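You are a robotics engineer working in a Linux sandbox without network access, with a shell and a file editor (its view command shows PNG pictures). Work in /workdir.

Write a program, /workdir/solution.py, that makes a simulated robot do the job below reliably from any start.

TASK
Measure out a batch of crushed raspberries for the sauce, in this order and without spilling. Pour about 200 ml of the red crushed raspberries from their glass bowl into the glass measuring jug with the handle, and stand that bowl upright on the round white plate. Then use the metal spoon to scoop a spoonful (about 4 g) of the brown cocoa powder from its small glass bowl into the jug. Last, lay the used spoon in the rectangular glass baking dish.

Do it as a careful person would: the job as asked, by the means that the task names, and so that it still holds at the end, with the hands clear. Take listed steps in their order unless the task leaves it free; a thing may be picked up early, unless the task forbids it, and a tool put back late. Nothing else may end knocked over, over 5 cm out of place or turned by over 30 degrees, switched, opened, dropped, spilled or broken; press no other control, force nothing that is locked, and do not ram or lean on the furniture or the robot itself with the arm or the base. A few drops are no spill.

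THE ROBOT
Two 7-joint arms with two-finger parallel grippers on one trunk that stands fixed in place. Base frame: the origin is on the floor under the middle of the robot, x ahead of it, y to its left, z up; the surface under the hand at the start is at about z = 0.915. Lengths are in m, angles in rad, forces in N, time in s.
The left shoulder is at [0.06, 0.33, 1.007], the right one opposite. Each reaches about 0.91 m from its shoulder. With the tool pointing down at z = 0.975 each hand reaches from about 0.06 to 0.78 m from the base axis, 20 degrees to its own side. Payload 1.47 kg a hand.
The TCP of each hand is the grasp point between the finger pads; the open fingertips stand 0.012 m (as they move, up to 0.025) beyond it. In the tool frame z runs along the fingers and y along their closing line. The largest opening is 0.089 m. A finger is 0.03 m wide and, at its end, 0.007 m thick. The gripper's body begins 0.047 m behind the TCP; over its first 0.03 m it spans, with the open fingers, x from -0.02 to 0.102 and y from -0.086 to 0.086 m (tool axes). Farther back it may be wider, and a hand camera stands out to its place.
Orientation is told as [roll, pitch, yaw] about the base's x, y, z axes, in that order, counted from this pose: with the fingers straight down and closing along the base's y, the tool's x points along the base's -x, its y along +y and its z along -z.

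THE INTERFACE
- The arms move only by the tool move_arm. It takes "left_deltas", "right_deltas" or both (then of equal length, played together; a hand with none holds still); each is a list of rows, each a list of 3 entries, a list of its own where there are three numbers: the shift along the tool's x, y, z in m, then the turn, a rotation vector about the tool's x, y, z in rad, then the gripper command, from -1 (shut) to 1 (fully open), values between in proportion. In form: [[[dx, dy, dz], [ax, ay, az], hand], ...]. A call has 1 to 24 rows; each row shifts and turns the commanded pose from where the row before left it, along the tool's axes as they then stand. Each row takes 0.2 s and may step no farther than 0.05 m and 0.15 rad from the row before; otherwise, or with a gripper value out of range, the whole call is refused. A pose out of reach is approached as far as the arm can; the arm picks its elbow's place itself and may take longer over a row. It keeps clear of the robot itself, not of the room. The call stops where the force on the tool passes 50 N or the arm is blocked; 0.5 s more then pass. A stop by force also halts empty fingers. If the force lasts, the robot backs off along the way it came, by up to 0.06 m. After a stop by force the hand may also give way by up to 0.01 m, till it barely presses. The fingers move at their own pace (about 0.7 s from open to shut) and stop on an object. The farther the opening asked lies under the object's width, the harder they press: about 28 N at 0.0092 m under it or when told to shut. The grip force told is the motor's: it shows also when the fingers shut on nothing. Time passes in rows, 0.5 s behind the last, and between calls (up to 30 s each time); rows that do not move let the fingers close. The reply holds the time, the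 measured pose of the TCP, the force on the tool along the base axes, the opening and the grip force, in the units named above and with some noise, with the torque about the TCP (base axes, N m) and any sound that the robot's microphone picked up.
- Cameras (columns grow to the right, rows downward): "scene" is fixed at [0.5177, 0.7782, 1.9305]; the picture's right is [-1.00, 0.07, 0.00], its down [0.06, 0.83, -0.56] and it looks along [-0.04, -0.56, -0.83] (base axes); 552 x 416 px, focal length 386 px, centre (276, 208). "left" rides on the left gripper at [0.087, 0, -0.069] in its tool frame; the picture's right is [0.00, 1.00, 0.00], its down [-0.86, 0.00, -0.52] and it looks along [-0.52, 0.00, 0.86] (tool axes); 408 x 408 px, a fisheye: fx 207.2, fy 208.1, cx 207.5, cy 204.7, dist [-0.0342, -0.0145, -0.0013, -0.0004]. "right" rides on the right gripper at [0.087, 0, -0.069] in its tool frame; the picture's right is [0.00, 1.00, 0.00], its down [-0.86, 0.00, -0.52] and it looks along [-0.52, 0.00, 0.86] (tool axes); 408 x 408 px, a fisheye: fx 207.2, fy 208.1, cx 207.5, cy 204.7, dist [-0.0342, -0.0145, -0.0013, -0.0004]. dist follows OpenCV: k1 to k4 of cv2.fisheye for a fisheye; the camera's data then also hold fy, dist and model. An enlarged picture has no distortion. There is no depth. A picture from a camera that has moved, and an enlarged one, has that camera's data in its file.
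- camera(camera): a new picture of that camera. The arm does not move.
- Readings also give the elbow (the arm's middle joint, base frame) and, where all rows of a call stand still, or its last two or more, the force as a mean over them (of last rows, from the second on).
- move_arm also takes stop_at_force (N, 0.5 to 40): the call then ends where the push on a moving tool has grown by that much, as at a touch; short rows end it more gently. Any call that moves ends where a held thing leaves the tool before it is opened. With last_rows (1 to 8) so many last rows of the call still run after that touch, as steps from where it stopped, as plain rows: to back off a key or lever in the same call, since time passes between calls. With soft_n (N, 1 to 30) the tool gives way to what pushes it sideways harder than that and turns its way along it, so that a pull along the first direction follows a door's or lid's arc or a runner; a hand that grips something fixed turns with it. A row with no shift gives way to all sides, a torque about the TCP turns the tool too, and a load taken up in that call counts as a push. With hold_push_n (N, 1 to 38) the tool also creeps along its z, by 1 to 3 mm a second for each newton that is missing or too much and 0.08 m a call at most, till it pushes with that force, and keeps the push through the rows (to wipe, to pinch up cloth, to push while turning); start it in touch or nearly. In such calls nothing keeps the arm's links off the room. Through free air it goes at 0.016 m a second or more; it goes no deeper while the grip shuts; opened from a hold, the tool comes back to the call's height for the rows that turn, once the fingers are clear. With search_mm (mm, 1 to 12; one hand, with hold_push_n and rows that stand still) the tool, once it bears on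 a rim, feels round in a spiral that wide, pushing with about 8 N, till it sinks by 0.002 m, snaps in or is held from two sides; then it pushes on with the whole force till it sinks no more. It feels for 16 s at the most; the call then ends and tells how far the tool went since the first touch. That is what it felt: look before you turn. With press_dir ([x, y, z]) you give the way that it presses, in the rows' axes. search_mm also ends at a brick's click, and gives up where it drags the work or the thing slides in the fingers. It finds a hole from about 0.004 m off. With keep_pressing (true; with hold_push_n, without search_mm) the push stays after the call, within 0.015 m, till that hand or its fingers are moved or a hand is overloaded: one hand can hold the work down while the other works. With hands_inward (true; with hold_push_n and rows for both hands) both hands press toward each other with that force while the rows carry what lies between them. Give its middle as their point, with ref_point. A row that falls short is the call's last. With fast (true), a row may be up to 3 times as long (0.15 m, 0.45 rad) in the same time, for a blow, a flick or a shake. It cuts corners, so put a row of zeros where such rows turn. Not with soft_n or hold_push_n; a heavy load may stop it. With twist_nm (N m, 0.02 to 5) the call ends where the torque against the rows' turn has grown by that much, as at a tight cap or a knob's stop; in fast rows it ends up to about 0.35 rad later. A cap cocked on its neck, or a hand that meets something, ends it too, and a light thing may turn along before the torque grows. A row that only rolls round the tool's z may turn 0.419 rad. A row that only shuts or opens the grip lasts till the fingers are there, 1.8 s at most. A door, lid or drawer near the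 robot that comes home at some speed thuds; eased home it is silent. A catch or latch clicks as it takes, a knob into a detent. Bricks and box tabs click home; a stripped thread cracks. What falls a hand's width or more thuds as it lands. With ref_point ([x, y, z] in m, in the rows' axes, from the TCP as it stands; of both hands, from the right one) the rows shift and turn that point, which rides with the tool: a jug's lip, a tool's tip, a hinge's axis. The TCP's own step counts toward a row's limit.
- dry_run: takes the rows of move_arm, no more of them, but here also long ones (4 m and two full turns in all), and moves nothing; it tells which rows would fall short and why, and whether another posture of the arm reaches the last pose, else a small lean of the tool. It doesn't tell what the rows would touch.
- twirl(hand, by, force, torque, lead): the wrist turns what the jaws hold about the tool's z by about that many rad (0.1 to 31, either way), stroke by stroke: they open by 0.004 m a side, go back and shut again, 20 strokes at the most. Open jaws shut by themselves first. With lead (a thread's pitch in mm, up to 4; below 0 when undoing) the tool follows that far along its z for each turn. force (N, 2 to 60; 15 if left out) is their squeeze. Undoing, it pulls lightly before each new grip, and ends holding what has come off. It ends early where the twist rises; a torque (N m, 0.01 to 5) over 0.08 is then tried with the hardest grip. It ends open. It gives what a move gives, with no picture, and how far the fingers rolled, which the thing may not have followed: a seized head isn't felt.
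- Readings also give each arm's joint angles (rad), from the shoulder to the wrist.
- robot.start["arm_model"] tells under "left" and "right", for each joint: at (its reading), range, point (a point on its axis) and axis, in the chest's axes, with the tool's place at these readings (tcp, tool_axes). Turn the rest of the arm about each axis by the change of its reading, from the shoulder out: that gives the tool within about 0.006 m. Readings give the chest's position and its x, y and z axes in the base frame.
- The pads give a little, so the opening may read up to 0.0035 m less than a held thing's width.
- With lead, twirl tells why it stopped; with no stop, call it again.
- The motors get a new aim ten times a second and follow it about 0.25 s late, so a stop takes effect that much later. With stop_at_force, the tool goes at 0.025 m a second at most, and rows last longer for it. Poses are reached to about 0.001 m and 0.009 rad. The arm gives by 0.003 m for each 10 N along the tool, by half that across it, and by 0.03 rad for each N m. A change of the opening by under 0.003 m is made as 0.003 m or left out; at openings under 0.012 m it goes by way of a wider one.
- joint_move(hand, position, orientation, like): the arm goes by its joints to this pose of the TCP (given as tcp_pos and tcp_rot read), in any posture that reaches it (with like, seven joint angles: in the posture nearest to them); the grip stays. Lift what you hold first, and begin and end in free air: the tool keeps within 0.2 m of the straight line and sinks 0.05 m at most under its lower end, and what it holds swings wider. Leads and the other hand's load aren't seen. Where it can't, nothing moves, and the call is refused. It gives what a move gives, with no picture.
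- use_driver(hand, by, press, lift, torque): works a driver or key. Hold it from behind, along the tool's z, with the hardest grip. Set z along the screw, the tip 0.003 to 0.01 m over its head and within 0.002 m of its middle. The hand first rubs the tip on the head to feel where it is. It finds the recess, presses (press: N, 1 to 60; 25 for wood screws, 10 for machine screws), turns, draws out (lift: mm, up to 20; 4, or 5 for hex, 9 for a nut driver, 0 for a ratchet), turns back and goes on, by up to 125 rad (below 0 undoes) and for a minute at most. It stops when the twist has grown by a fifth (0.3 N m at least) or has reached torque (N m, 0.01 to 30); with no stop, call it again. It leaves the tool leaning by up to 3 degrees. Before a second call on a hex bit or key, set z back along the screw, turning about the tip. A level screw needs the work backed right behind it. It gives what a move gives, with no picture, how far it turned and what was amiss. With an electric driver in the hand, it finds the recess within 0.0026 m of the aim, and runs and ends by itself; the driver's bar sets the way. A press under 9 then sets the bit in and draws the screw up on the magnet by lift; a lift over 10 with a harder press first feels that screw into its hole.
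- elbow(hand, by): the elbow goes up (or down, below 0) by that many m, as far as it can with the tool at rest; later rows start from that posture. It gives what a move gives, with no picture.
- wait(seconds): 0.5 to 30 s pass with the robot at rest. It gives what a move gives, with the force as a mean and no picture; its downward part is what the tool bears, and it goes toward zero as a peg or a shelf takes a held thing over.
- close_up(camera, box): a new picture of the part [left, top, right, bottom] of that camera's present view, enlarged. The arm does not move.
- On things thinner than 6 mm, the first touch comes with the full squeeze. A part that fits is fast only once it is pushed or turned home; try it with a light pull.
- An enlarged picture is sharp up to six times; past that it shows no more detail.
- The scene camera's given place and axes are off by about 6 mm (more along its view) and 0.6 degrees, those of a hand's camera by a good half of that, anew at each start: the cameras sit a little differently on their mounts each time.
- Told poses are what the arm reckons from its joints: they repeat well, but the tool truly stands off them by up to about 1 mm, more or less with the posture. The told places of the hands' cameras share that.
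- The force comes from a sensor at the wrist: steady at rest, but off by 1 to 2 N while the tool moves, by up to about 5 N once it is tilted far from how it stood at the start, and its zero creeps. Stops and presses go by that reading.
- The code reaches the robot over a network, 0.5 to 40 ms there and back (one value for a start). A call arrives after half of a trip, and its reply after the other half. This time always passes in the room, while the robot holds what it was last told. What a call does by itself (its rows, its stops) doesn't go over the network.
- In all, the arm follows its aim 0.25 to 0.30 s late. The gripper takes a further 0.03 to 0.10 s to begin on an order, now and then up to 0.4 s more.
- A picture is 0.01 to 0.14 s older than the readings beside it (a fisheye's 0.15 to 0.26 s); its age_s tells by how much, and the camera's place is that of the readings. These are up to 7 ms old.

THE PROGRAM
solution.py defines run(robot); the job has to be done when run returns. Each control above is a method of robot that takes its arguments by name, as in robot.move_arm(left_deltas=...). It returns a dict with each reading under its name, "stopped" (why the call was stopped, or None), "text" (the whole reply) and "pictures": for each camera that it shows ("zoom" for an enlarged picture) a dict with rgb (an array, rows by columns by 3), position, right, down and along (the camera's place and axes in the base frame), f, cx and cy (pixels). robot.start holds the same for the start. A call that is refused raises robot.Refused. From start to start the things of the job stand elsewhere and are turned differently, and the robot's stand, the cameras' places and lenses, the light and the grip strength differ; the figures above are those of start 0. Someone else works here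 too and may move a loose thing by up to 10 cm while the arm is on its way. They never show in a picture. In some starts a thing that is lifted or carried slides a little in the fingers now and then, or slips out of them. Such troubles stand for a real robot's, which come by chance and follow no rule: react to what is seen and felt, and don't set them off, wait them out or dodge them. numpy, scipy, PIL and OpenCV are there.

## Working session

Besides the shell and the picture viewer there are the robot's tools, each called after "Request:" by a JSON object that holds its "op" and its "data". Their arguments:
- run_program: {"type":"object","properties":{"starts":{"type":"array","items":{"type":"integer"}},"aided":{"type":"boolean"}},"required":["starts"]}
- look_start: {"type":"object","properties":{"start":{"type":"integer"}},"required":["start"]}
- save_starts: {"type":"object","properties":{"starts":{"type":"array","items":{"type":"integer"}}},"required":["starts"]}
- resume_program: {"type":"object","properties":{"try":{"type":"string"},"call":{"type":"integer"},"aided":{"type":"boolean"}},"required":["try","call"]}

Start 0 reads:
clock: 0.0
left_tcp_pos: [0.3566, 0.1625, 1.238]
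left_tcp_rot: [0.0, 0.0, 0.002]
left_force: [0.0, 0.0, 0.0]
left_torque: [0.0, 0.0, 0.0]
left_gripper_width: 0.0889
left_gripper_force: 0.1
left_joint angles: [1.136, -0.34, -0.433, 1.541, -0.148, 1.908, -2.464]
left_elbow: [0.0581, 0.3872, 1.2991]
right_tcp_pos: [0.3075, -0.0893, 1.2927]
right_tcp_rot: [0.0, 0.0, 0.0]
right_force: [0.0, 0.0, 0.0]
right_torque: [0.0, 0.0, 0.0]
right_gripper_width: 0.0889
right_gripper_force: 0.0
right_joint angles: [0.712, -0.148, 0.047, 1.208, 0.009, 2.082, -2.379]
right_elbow: [0.0649, -0.323, 1.305]
chest position: [-0.0001, 0.0, 1.0072]
chest axes: [[1.0, 0.0, 0.0], [0.0, 1.0, 0.0], [0.0, 0.0, 1.0]]
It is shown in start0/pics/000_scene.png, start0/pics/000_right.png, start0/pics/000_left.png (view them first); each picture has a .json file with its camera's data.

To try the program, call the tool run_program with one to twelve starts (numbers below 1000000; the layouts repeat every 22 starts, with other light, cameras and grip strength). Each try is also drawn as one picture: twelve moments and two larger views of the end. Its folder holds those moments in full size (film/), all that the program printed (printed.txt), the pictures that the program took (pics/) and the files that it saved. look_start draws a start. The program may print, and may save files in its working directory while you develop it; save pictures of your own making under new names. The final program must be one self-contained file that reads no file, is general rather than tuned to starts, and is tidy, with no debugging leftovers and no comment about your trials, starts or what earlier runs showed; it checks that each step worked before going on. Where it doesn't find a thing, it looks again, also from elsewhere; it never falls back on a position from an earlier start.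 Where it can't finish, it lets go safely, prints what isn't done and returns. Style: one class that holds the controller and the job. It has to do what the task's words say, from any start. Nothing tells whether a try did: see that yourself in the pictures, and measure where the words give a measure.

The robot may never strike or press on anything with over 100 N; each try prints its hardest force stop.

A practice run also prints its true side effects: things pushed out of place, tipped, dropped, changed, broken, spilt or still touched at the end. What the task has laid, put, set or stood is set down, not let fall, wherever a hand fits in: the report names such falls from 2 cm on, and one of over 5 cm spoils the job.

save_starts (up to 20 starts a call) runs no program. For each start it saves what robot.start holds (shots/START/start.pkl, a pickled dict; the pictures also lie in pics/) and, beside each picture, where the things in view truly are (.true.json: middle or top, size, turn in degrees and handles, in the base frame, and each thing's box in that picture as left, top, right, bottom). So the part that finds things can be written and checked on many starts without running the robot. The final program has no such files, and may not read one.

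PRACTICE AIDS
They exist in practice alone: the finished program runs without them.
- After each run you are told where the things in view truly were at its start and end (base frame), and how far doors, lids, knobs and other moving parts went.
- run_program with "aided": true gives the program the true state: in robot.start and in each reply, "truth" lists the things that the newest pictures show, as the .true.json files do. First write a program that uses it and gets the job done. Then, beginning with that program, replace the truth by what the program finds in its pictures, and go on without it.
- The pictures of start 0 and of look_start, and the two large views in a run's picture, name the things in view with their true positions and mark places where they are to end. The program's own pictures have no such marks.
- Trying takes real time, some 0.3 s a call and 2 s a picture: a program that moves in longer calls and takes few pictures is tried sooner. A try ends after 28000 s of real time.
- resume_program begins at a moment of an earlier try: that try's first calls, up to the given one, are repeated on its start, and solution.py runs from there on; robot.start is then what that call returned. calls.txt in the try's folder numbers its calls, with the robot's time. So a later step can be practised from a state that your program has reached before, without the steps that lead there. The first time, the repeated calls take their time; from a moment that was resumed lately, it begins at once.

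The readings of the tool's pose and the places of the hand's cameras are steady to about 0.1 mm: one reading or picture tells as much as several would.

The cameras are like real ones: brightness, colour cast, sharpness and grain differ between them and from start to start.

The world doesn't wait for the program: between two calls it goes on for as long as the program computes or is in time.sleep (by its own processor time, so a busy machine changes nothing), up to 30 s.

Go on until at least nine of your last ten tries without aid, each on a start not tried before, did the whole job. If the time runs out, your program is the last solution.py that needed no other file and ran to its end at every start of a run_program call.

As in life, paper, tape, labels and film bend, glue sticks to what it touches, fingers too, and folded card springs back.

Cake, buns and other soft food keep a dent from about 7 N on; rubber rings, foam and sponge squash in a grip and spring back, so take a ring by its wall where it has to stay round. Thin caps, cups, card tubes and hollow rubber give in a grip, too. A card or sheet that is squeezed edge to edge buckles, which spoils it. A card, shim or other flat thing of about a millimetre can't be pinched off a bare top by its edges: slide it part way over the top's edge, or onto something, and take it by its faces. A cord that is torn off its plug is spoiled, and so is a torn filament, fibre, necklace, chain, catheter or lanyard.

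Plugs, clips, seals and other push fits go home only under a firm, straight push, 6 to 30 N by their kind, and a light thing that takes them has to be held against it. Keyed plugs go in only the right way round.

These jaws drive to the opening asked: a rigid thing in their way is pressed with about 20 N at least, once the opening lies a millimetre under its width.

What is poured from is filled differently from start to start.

```bash
cd /workdir; ls -laR . | head -50; cat start0/pics/*.json; nproc; free -g; python3 -V; pip list 2>/dev/null
```

```text
.:
total 16
drwxr-xr-x  4 agent agent 4096 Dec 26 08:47 .
drwxr-xr-x 22 root  root  4096 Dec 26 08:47 ..
drwxr-xr-x  2 agent agent 4096 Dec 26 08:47 pics
drwxr-xr-x  3 agent agent 4096 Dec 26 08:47 start0

./pics:
total 8
drwxr-xr-x 2 agent agent 4096 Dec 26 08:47 .
drwxr-xr-x 4 agent agent 4096 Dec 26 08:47 ..

./start0:
total 12
drwxr-xr-x 3 agent agent 4096 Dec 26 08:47 .
drwxr-xr-x 4 agent agent 4096 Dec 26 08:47 ..
drwxr-xr-x 2 agent agent 4096 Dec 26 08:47 pics

./start0/pics:
total 808
drwxr-xr-x 2 agent agent   4096 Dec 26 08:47 .
drwxr-xr-x 3 agent agent   4096 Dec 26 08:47 ..
-rw-r--r-- 1 agent agent    274 Jan  1  1970 000_left.json
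-rw-r--r-- 1 agent agent 239534 Jan  1  1970 000_left.png
-rw-r--r-- 1 agent agent    276 Jan  1  1970 000_right.json
-rw-r--r-- 1 agent agent 222841 Jan  1  1970 000_right.png
-rw-r--r-- 1 agent agent    198 Jan  1  1970 000_scene.json
-rw-r--r-- 1 agent agent 338452 Jan  1  1970 000_scene.png
{"position": [0.2691, 0.1635, 1.3078], "right": [-0.0022, 1.0, -0.0002], "down": [0.8567, 0.002, 0.5159], "along": [0.5159, 0.0009, -0.8567], "f": 207.2, "cx": 207.5, "cy": 204.7, "fy": 208.1, "dist": [-0.0342, -0.0145, -0.0013, -0.0004], "model": "fisheye", "age_s": 0.236}{"position": [0.2199, -0.0886, 1.3623], "right": [-0.0019, 1.0, -0.0002], "down": [0.8565, 0.0017, 0.5161], "along": [0.5161, 0.0008, -0.8565], "f": 207.2, "cx": 207.5, "cy": 204.7, "fy": 208.1, "dist": [-0.0342, -0.0145, -0.0013, -0.0004], "model": "fisheye", "age_s": 0.206}{"position": [0.5177, 0.7782, 1.9305], "right": [-0.9975, 0.0712, 0.0], "down": [0.0591, 0.8285, -0.5568], "along": [-0.0396, -0.5554, -0.8306], "f": 385.5, "cx": 276.0, "cy": 208.0, "age_s": 0.116}2
               total        used        free      shared  buff/cache   available
Mem:               3           0           3           0           0           3
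Swap:              0           0           0
Python 3.13.15
```

View /workdir/start0/pics/000_scene.png

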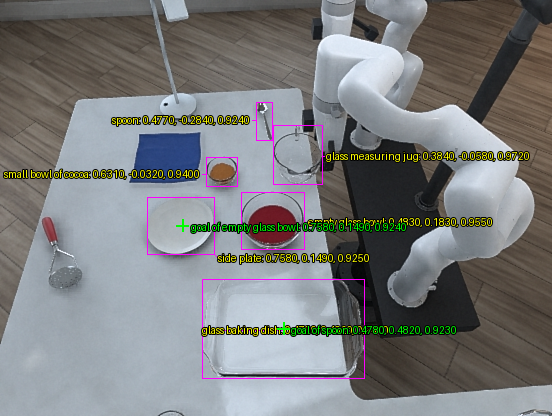

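View /workdir/start0/pics/000_right.png

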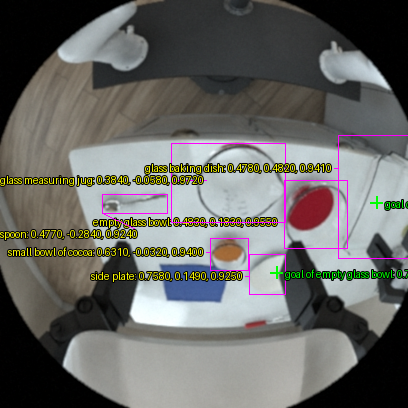

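View /workdir/start0/pics/000_left.png

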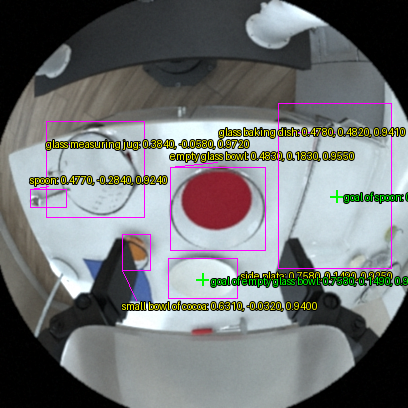

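Request:
{"op": "save_starts", "data": {"starts": [0,1,2,3,4,5,6,7,8,9,10,11,12,13,14,15,16,17,18,19]}}

```text
shots/0: start.pkl, pics/000_scene.true.json, pics/000_right.true.json, pics/000_left.true.json
shots/1: start.pkl, pics/000_scene.true.json, pics/000_right.true.json, pics/000_left.true.json
shots/2: start.pkl, pics/000_scene.true.json, pics/000_right.true.json, pics/000_left.true.json
shots/3: start.pkl, pics/000_scene.true.json, pics/000_right.true.json, pics/000_left.true.json
shots/4: start.pkl, pics/000_scene.true.json, pics/000_right.true.json, pics/000_left.true.json
shots/5: start.pkl, pics/000_scene.true.json, pics/000_right.true.json, pics/000_left.true.json
shots/6: start.pkl, pics/000_scene.true.json, pics/000_right.true.json, pics/000_left.true.json
shots/7: start.pkl, pics/000_scene.true.json, pics/000_right.true.json, pics/000_left.true.json
shots/8: start.pkl, pics/000_scene.true.json, pics/000_right.true.json, pics/000_left.true.json
shots/9: start.pkl, pics/000_scene.true.json, pics/000_right.true.json, pics/000_left.true.json
shots/10: start.pkl, pics/000_scene.true.json, pics/000_right.true.json, pics/000_left.true.json
shots/11: start.pkl, pics/000_scene.true.json, pics/000_right.true.json, pics/000_left.true.json
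shots/12: start.pkl, pics/000_scene.true.json, pics/000_right.true.json, pics/000_left.true.json
shots/13: start.pkl, pics/000_scene.true.json, pics/000_right.true.json, pics/000_left.true.json
shots/14: start.pkl, pics/000_scene.true.json, pics/000_right.true.json, pics/000_left.true.json
shots/15: start.pkl, pics/000_scene.true.json, pics/000_right.true.json, pics/000_left.true.json
shots/16: start.pkl, pics/000_scene.true.json, pics/000_right.true.json, pics/000_left.true.json
shots/17: start.pkl, pics/000_scene.true.json, pics/000_right.true.json, pics/000_left.true.json
shots/18: start.pkl, pics/000_scene.true.json, pics/000_right.true.json, pics/000_left.true.json
shots/19: start.pkl, pics/000_scene.true.json, pics/000_right.true.json, pics/000_left.true.json
```

```bash
cd /workdir; python3 -c "
import numpy, scipy, cv2, PIL
print(numpy.__version__, scipy.__version__, cv2.__version__, PIL.__version__)
import importlib
for m in ['matplotlib','sklearn','torch','mujoco','skimage','numba']:
    try:
        importlib.import_module(m); print(m,'ok')
    except Exception as e: print(m,'no')
"; which gcc g++ cc
```

```text
2.3.5 1.16.1 4.12.0 12.3.0
matplotlib no
sklearn no
torch no
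mujoco ok
skimage no
numba nowhich: no gcc in (/usr/local/sbin:/usr/local/bin:/usr/sbin:/usr/bin:/sbin:/bin)
which: no g++ in (/usr/local/sbin:/usr/local/bin:/usr/sbin:/usr/bin:/sbin:/bin)
which: no cc in (/usr/local/sbin:/usr/local/bin:/usr/sbin:/usr/bin:/sbin:/bin)
```

Request:
{"op": "save_starts", "data": {"starts": [20,21,22,23,24,25,26,27,28,29,30,31,32,33,34,35,36,37,38,39]}}

```text
shots/20: start.pkl, pics/000_scene.true.json, pics/000_right.true.json, pics/000_left.true.json
shots/21: start.pkl, pics/000_scene.true.json, pics/000_right.true.json, pics/000_left.true.json
shots/22: start.pkl, pics/000_scene.true.json, pics/000_right.true.json, pics/000_left.true.json
shots/23: start.pkl, pics/000_scene.true.json, pics/000_right.true.json, pics/000_left.true.json
shots/24: start.pkl, pics/000_scene.true.json, pics/000_right.true.json, pics/000_left.true.json
shots/25: start.pkl, pics/000_scene.true.json, pics/000_right.true.json, pics/000_left.true.json
shots/26: start.pkl, pics/000_scene.true.json, pics/000_right.true.json, pics/000_left.true.json
shots/27: start.pkl, pics/000_scene.true.json, pics/000_right.true.json, pics/000_left.true.json
shots/28: start.pkl, pics/000_scene.true.json, pics/000_right.true.json, pics/000_left.true.json
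shots/29: start.pkl, pics/000_scene.true.json, pics/000_right.true.json, pics/000_left.true.json
shots/30: start.pkl, pics/000_scene.true.json, pics/000_right.true.json, pics/000_left.true.json
shots/31: start.pkl, pics/000_scene.true.json, pics/000_right.true.json, pics/000_left.true.json
shots/32: start.pkl, pics/000_scene.true.json, pics/000_right.true.json, pics/000_left.true.json
shots/33: start.pkl, pics/000_scene.true.json, pics/000_right.true.json, pics/000_left.true.json
shots/34: start.pkl, pics/000_scene.true.json, pics/000_right.true.json, pics/000_left.true.json
shots/35: start.pkl, pics/000_scene.true.json, pics/000_right.true.json, pics/000_left.true.json
shots/36: start.pkl, pics/000_scene.true.json, pics/000_right.true.json, pics/000_left.true.json
shots/37: start.pkl, pics/000_scene.true.json, pics/000_right.true.json, pics/000_left.true.json
shots/38: start.pkl, pics/000_scene.true.json, pics/000_right.true.json, pics/000_left.true.json
shots/39: start.pkl, pics/000_scene.true.json, pics/000_right.true.json, pics/000_left.true.json
```

```bash
cd /workdir; ls shots/0 shots/0/pics; cat shots/0/pics/000_scene.true.json; python3 -c "
import pickle
s=pickle.load(open('shots/0/start.pkl','rb'))
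for k,v in s.items():
    if k!='pictures': print(k,':',v)
for k,v in s['pictures'].items():
    print(k,{a:(b if a!='rgb' else b.shape) for a,b in v.items()})
"
```

```text
shots/0:
pics
start.pkl

shots/0/pics:
000_left.json
000_left.png
000_left.true.json
000_right.json
000_right.png
000_right.true.json
000_scene.json
000_scene.png
000_scene.true.json
{"time_s": 0.0, "things": [{"name": "empty glass bowl", "centre": [0.483, 0.183, 0.955], "size": [0.18, 0.175, 0.079], "yaw": 89.0, "tilt": 0, "foot_top_z": [0.915, 0.994], "box": [241, 192, 304, 249]}, {"name": "glass measuring jug", "centre": [0.384, -0.058, 0.972], "size": [0.211, 0.152, 0.115], "yaw": 85.0, "tilt": 0, "foot_top_z": [0.915, 1.03], "handles": [[0.376, -0.152, 0.983]], "box": [273, 125, 322, 184]}, {"name": "side plate", "centre": [0.758, 0.149, 0.925], "size": [0.2, 0.197, 0.02], "yaw": 93.0, "tilt": 0, "foot_top_z": [0.915, 0.935], "box": [147, 197, 214, 254]}, {"name": "spoon", "centre": [0.477, -0.284, 0.924], "size": [0.189, 0.039, 0.018], "yaw": -81.0, "tilt": 0, "foot_top_z": [0.915, 0.933], "handles": [[0.473, -0.258, 0.923]], "box": [256, 102, 272, 140]}, {"name": "small bowl of cocoa", "centre": [0.631, -0.032, 0.94], "size": [0.1, 0.098, 0.051], "yaw": -6.0, "tilt": 0, "foot_top_z": [0.915, 0.966], "box": [206, 157, 237, 186]}, {"name": "glass baking dish", "centre": [0.478, 0.482, 0.941], "size": [0.39, 0.24, 0.052], "yaw": -5.0, "tilt": 0, "foot_top_z": [0.915, 0.967], "handles": [[0.66, 0.468, 0.964], [0.296, 0.496, 0.964]], "box": [202, 279, 364, 378]}]}stopped : None
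text : clock: 0.0
left_tcp_pos: [0.3566, 0.1625, 1.238]
left_tcp_rot: [0.0, 0.0, 0.002]
left_force: [0.0, 0.0, 0.0]
left_torque: [0.0, 0.0, 0.0]
left_gripper_width: 0.0889
left_gripper_force: 0.1
left_joint angles: [1.136, -0.34, -0.433, 1.541, -0.148, 1.908, -2.464]
left_elbow: [0.0581, 0.3872, 1.2991]
right_tcp_pos: [0.3075, -0.0893, 1.2927]
right_tcp_rot: [0.0, 0.0, 0.0]
right_force: [0.0, 0.0, 0.0]
right_torque: [0.0, 0.0, 0.0]
right_gripper_width: 0.0889
right_gripper_force: 0.0
right_joint angles: [0.712, -0.148, 0.047, 1.208, 0.009, 2.082, -2.379]
right_elbow: [0.0649, -0.323, 1.305]
chest position: [-0.0001, 0.0, 1.0072]
chest axes: [[1.0, 0.0, 0.0], [0.0, 1.0, 0.0], [0.0, 0.0, 1.0]]
clock : 0.0
left_tcp_pos : [0.3566, 0.1625, 1.238]
left_tcp_rot : [0.0, 0.0, 0.002]
left_force : [0.0, 0.0, 0.0]
left_torque : [0.0, 0.0, 0.0]
left_gripper_width : 0.0889
left_gripper_force : 0.1
left_joint angles : [1.136, -0.34, -0.433, 1.541, -0.148, 1.908, -2.464]
left_elbow : [0.0581, 0.3872, 1.2991]
right_tcp_pos : [0.3075, -0.0893, 1.2927]
right_tcp_rot : [0.0, 0.0, 0.0]
right_force : [0.0, 0.0, 0.0]
right_torque : [0.0, 0.0, 0.0]
right_gripper_width : 0.0889
right_gripper_force : 0.0
right_joint angles : [0.712, -0.148, 0.047, 1.208, 0.009, 2.082, -2.379]
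right_elbow : [0.0649, -0.323, 1.305]
chest position : [-0.0001, 0.0, 1.0072]
chest axes : [[1.0, 0.0, 0.0], [0.0, 1.0, 0.0], [0.0, 0.0, 1.0]]
arm_model : {'left': {'at': [1.13603, -0.34034, -0.43284, 1.54078, -0.14888, 1.90834, -2.46493], 'range': [[-3.05433, 3.05433], [-2.02458, 2.05949], [-3.05433, 3.05433], [-0.05236, 3.15905], [-3.05433, 3.05433], [-1.65806, 3.10669], [-3.05433, 3.05433]], 'point': [[0.06, 0.33, 0.0], [0.06, 0.33, 0.0], [0.0188, 0.4187, 0.2762], [0.0577, 0.3872, 0.2921], [0.2973, 0.21, 0.4778], [0.2973, 0.21, 0.4778], [0.3565, 0.1624, 0.3808]], 'axis': [[0.0, 0.0, -1.0], [0.907, 0.4211, 0.0], [0.1406, -0.3028, -0.9426], [0.6569, 0.7409, -0.14], [-0.7363, 0.5902, -0.3311], [0.6255, 0.7802, -0.0001], [0.0002, 0.0, 1.0]], 'slides': [False, False, False, False, False, False, False], 'tcp': [0.3565, 0.1624, 0.231], 'tool_axes': [[-1.0, -0.0009, 0.0002], [-0.0009, 1.0, 0.0], [-0.0002, 0.0, -1.0]]}, 'right': {'at': [0.71297, -0.14888, 0.04747, 1.20864, 0.00803, 2.08148, -2.37836], 'range': [[-3.05433, 3.05433], [-2.02458, 2.05949], [-3.05433, 3.05433], [-0.05236, 3.15905], [-3.05433, 3.05433], [-1.65806, 3.10669], [-3.05433, 3.05433]], 'point': [[0.06, -0.33, 0.0], [0.06, -0.33, 0.0], [0.0271, -0.3584, 0.2898], [0.0647, -0.3226, 0.2975], [0.2527, -0.1417, 0.5326], [0.2527, -0.1417, 0.5326], [0.3076, -0.0892, 0.4356]], 'axis': [[0.0, 0.0, 1.0], [-0.6541, 0.7564, 0.0], [-0.1122, -0.097, 0.9889], [-0.6888, 0.7249, -0.007], [0.63, 0.6034, 0.489], [-0.6917, 0.7222, -0.0001], [0.0002, 0.0001, -1.0]], 'slides': [False, False, False, False, False, False, False], 'tcp': [0.3076, -0.0891, 0.2858], 'tool_axes': [[-1.0, -0.0005, -0.0002], [-0.0005, 1.0, 0.0001], [0.0002, 0.0001, -1.0]]}}
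scene {'position': array([0.5177, 0.7782, 1.9305]), 'right': array([-0.9975,  0.0712,  0.    ]), 'down': array([ 0.0591,  0.8285, -0.5568]), 'along': array([-0.0396, -0.5554, -0.8306]), 'f': 385.5, 'cx': 276.0, 'cy': 208.0, 'age_s': 0.116, 'rgb': (416, 552, 3)}
right {'position': array([ 0.2199, -0.0886,  1.3623]), 'right': array([-1.9e-03,  1.0e+00, -2.0e-04]), 'down': array([0.8565, 0.0017, 0.5161]), 'along': array([ 5.161e-01,  8.000e-04, -8.565e-01]), 'f': 207.2, 'cx': 207.5, 'cy': 204.7, 'fy': 208.1, 'dist': array([-0.0342, -0.0145, -0.0013, -0.0004]), 'model': 'fisheye', 'age_s': 0.206, 'rgb': (408, 408, 3)}
left {'position': array([0.2691, 0.1635, 1.3078]), 'right': array([-2.2e-03,  1.0e+00, -2.0e-04]), 'down': array([0.8567, 0.002 , 0.5159]), 'along': array([ 0.5159,  0.0009, -0.8567]), 'f': 207.2, 'cx': 207.5, 'cy': 204.7, 'fy': 208.1, 'dist': array([-0.0342, -0.0145, -0.0013, -0.0004]), 'model': 'fisheye', 'age_s': 0.236, 'rgb': (408, 408, 3)}
```

```bash
cd /workdir; mkdir -p tools view; cat > tools/lay.py <<'E'
import json,pickle,sys
for s in range(40):
    th={}
    for c in ['left','right','scene']:
        for t in json.load(open(f'shots/{s}/pics/000_{c}.true.json'))['things']: th[t['name']]=t
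    st=pickle.load(open(f'shots/{s}/start.pkl','rb'))
    print('---',s,'L',st['left_tcp_pos'],st['left_tcp_rot'],'R',st['right_tcp_pos'],st['right_tcp_rot'],'chest',st['chest position'],'cam',st['pictures']['scene']['position'],st['pictures']['scene']['f'])
    for n,t in sorted(th.items()):
        print('   ',n.ljust(22),t['centre'],t['size'],t['yaw'],t['foot_top_z'],t.get('handles',''))
E
python3 tools/lay.py | head -180
python3 - <<'E'
import cv2,numpy as np
for k in range(2):
    ims=[]
    for s in range(k*12,k*12+12):
        im=cv2.imread(f'/workdir/shots/{s}/pics/000_scene.png'); cv2.putText(im,str(s),(5,25),0,1,(0,255,255),2); ims.append(im)
    cv2.imwrite(f'/workdir/view/m{k}.png',np.vstack([np.hstack(ims[i*3:i*3+3]) for i in range(4)]))
E
```

```text
--- 0 L [0.3566, 0.1625, 1.238] [0.0, 0.0, 0.002] R [0.3075, -0.0893, 1.2927] [0.0, 0.0, 0.0] chest [-0.0001, 0.0, 1.0072] cam [0.5177 0.7782 1.9305] 385.5
    empty glass bowl       [0.483, 0.183, 0.955] [0.18, 0.175, 0.079] 89.0 [0.915, 0.994] 
    glass baking dish      [0.478, 0.482, 0.941] [0.39, 0.24, 0.052] -5.0 [0.915, 0.967] [[0.66, 0.468, 0.964], [0.296, 0.496, 0.964]]
    glass measuring jug    [0.384, -0.058, 0.972] [0.211, 0.152, 0.115] 85.0 [0.915, 1.03] [[0.376, -0.152, 0.983]]
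    side plate             [0.758, 0.149, 0.925] [0.2, 0.197, 0.02] 93.0 [0.915, 0.935] 
    small bowl of cocoa    [0.631, -0.032, 0.94] [0.1, 0.098, 0.051] -6.0 [0.915, 0.966] 
    spoon                  [0.477, -0.284, 0.924] [0.189, 0.039, 0.018] -81.0 [0.915, 0.933] [[0.473, -0.258, 0.923]]
--- 1 L [0.3659, 0.1392, 1.2381] [0.0, 0.0, 0.0] R [0.3475, -0.1795, 1.2691] [0.0, 0.002, -0.002] chest [0.0, -0.0002, 1.007] cam [1.2241 0.3882 1.9856] 445.3
    empty glass bowl       [0.507, 0.059, 0.955] [0.18, 0.175, 0.079] 4.0 [0.915, 0.994] 
    glass baking dish      [0.543, 0.387, 0.941] [0.39, 0.24, 0.052] -73.0 [0.915, 0.967] [[0.597, 0.212, 0.964], [0.489, 0.562, 0.964]]
    glass measuring jug    [0.468, -0.173, 0.972] [0.211, 0.152, 0.115] -1.0 [0.915, 1.03] [[0.374, -0.171, 0.983]]
    side plate             [0.883, 0.161, 0.925] [0.2, 0.197, 0.02] -174.0 [0.915, 0.935] 
    small bowl of cocoa    [0.675, -0.16, 0.94] [0.1, 0.098, 0.051] -51.0 [0.915, 0.966] 
    spoon                  [0.644, -0.429, 0.924] [0.189, 0.039, 0.018] 126.0 [0.915, 0.933] [[0.66, -0.45, 0.923]]
--- 2 L [0.3617, 0.1507, 1.2379] [0.0, -0.004, 0.002] R [0.3374, -0.1986, 1.2819] [0.0, 0.0, 0.0] chest [-0.0002, -0.0, 1.0071] cam [1.1566 0.722  2.0664] 571.5
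    empty glass bowl       [0.308, 0.099, 0.955] [0.18, 0.175, 0.079] 15.0 [0.915, 0.994] 
    glass baking dish      [0.561, 0.39, 0.941] [0.39, 0.24, 0.052] 174.0 [0.915, 0.967] [[0.379, 0.411, 0.964], [0.743, 0.37, 0.964]]
    glass measuring jug    [0.38, -0.127, 0.972] [0.211, 0.152, 0.115] 90.0 [0.915, 1.03] [[0.38, -0.221, 0.983]]
    side plate             [0.746, 0.011, 0.925] [0.2, 0.197, 0.02] 175.0 [0.915, 0.935] 
    small bowl of cocoa    [0.532, -0.118, 0.94] [0.1, 0.098, 0.051] -100.0 [0.915, 0.966] 
    spoon                  [0.492, -0.349, 0.924] [0.189, 0.039, 0.018] 58.0 [0.915, 0.933] [[0.478, -0.371, 0.923]]
--- 3 L [0.3577, 0.1585, 1.2383] [0.0, 0.0, 0.0] R [0.3674, -0.1352, 1.2379] [0.0, 0.0, 0.0] chest [0.0001, 0.0, 1.007] cam [1.1664 0.28   1.8327] 434.5
    empty glass bowl       [0.45, 0.15, 0.955] [0.18, 0.175, 0.079] 90.0 [0.915, 0.994] 
    glass baking dish      [0.608, 0.399, 0.941] [0.39, 0.24, 0.052] -174.0 [0.915, 0.967] [[0.426, 0.381, 0.964], [0.79, 0.417, 0.964]]
    glass measuring jug    [0.43, -0.077, 0.972] [0.211, 0.152, 0.115] 90.0 [0.915, 1.03] [[0.43, -0.171, 0.983]]
    side plate             [0.754, 0.044, 0.925] [0.2, 0.197, 0.02] -91.0 [0.915, 0.935] 
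    small bowl of cocoa    [0.582, -0.139, 0.94] [0.1, 0.098, 0.051] -165.0 [0.915, 0.966] 
    spoon                  [0.389, -0.3, 0.924] [0.189, 0.039, 0.018] 19.0 [0.915, 0.933] [[0.364, -0.309, 0.923]]
--- 4 L [0.2477, 0.2032, 1.3394] [0.0, 0.0, 0.002] R [0.462, -0.0303, 1.2376] [0.003, 0.0, 0.002] chest [-0.0, -0.0001, 1.007] cam [0.6624 0.9204 1.9201] 455.5Traceback (most recent call last):
  File "/workdir/tools/lay.py", line 9, in <module>
    print('   ',n.ljust(22),t['centre'],t['size'],t['yaw'],t['foot_top_z'],t.get('handles',''))
                                        ~^^^^^^^^
KeyError: 'size'
```

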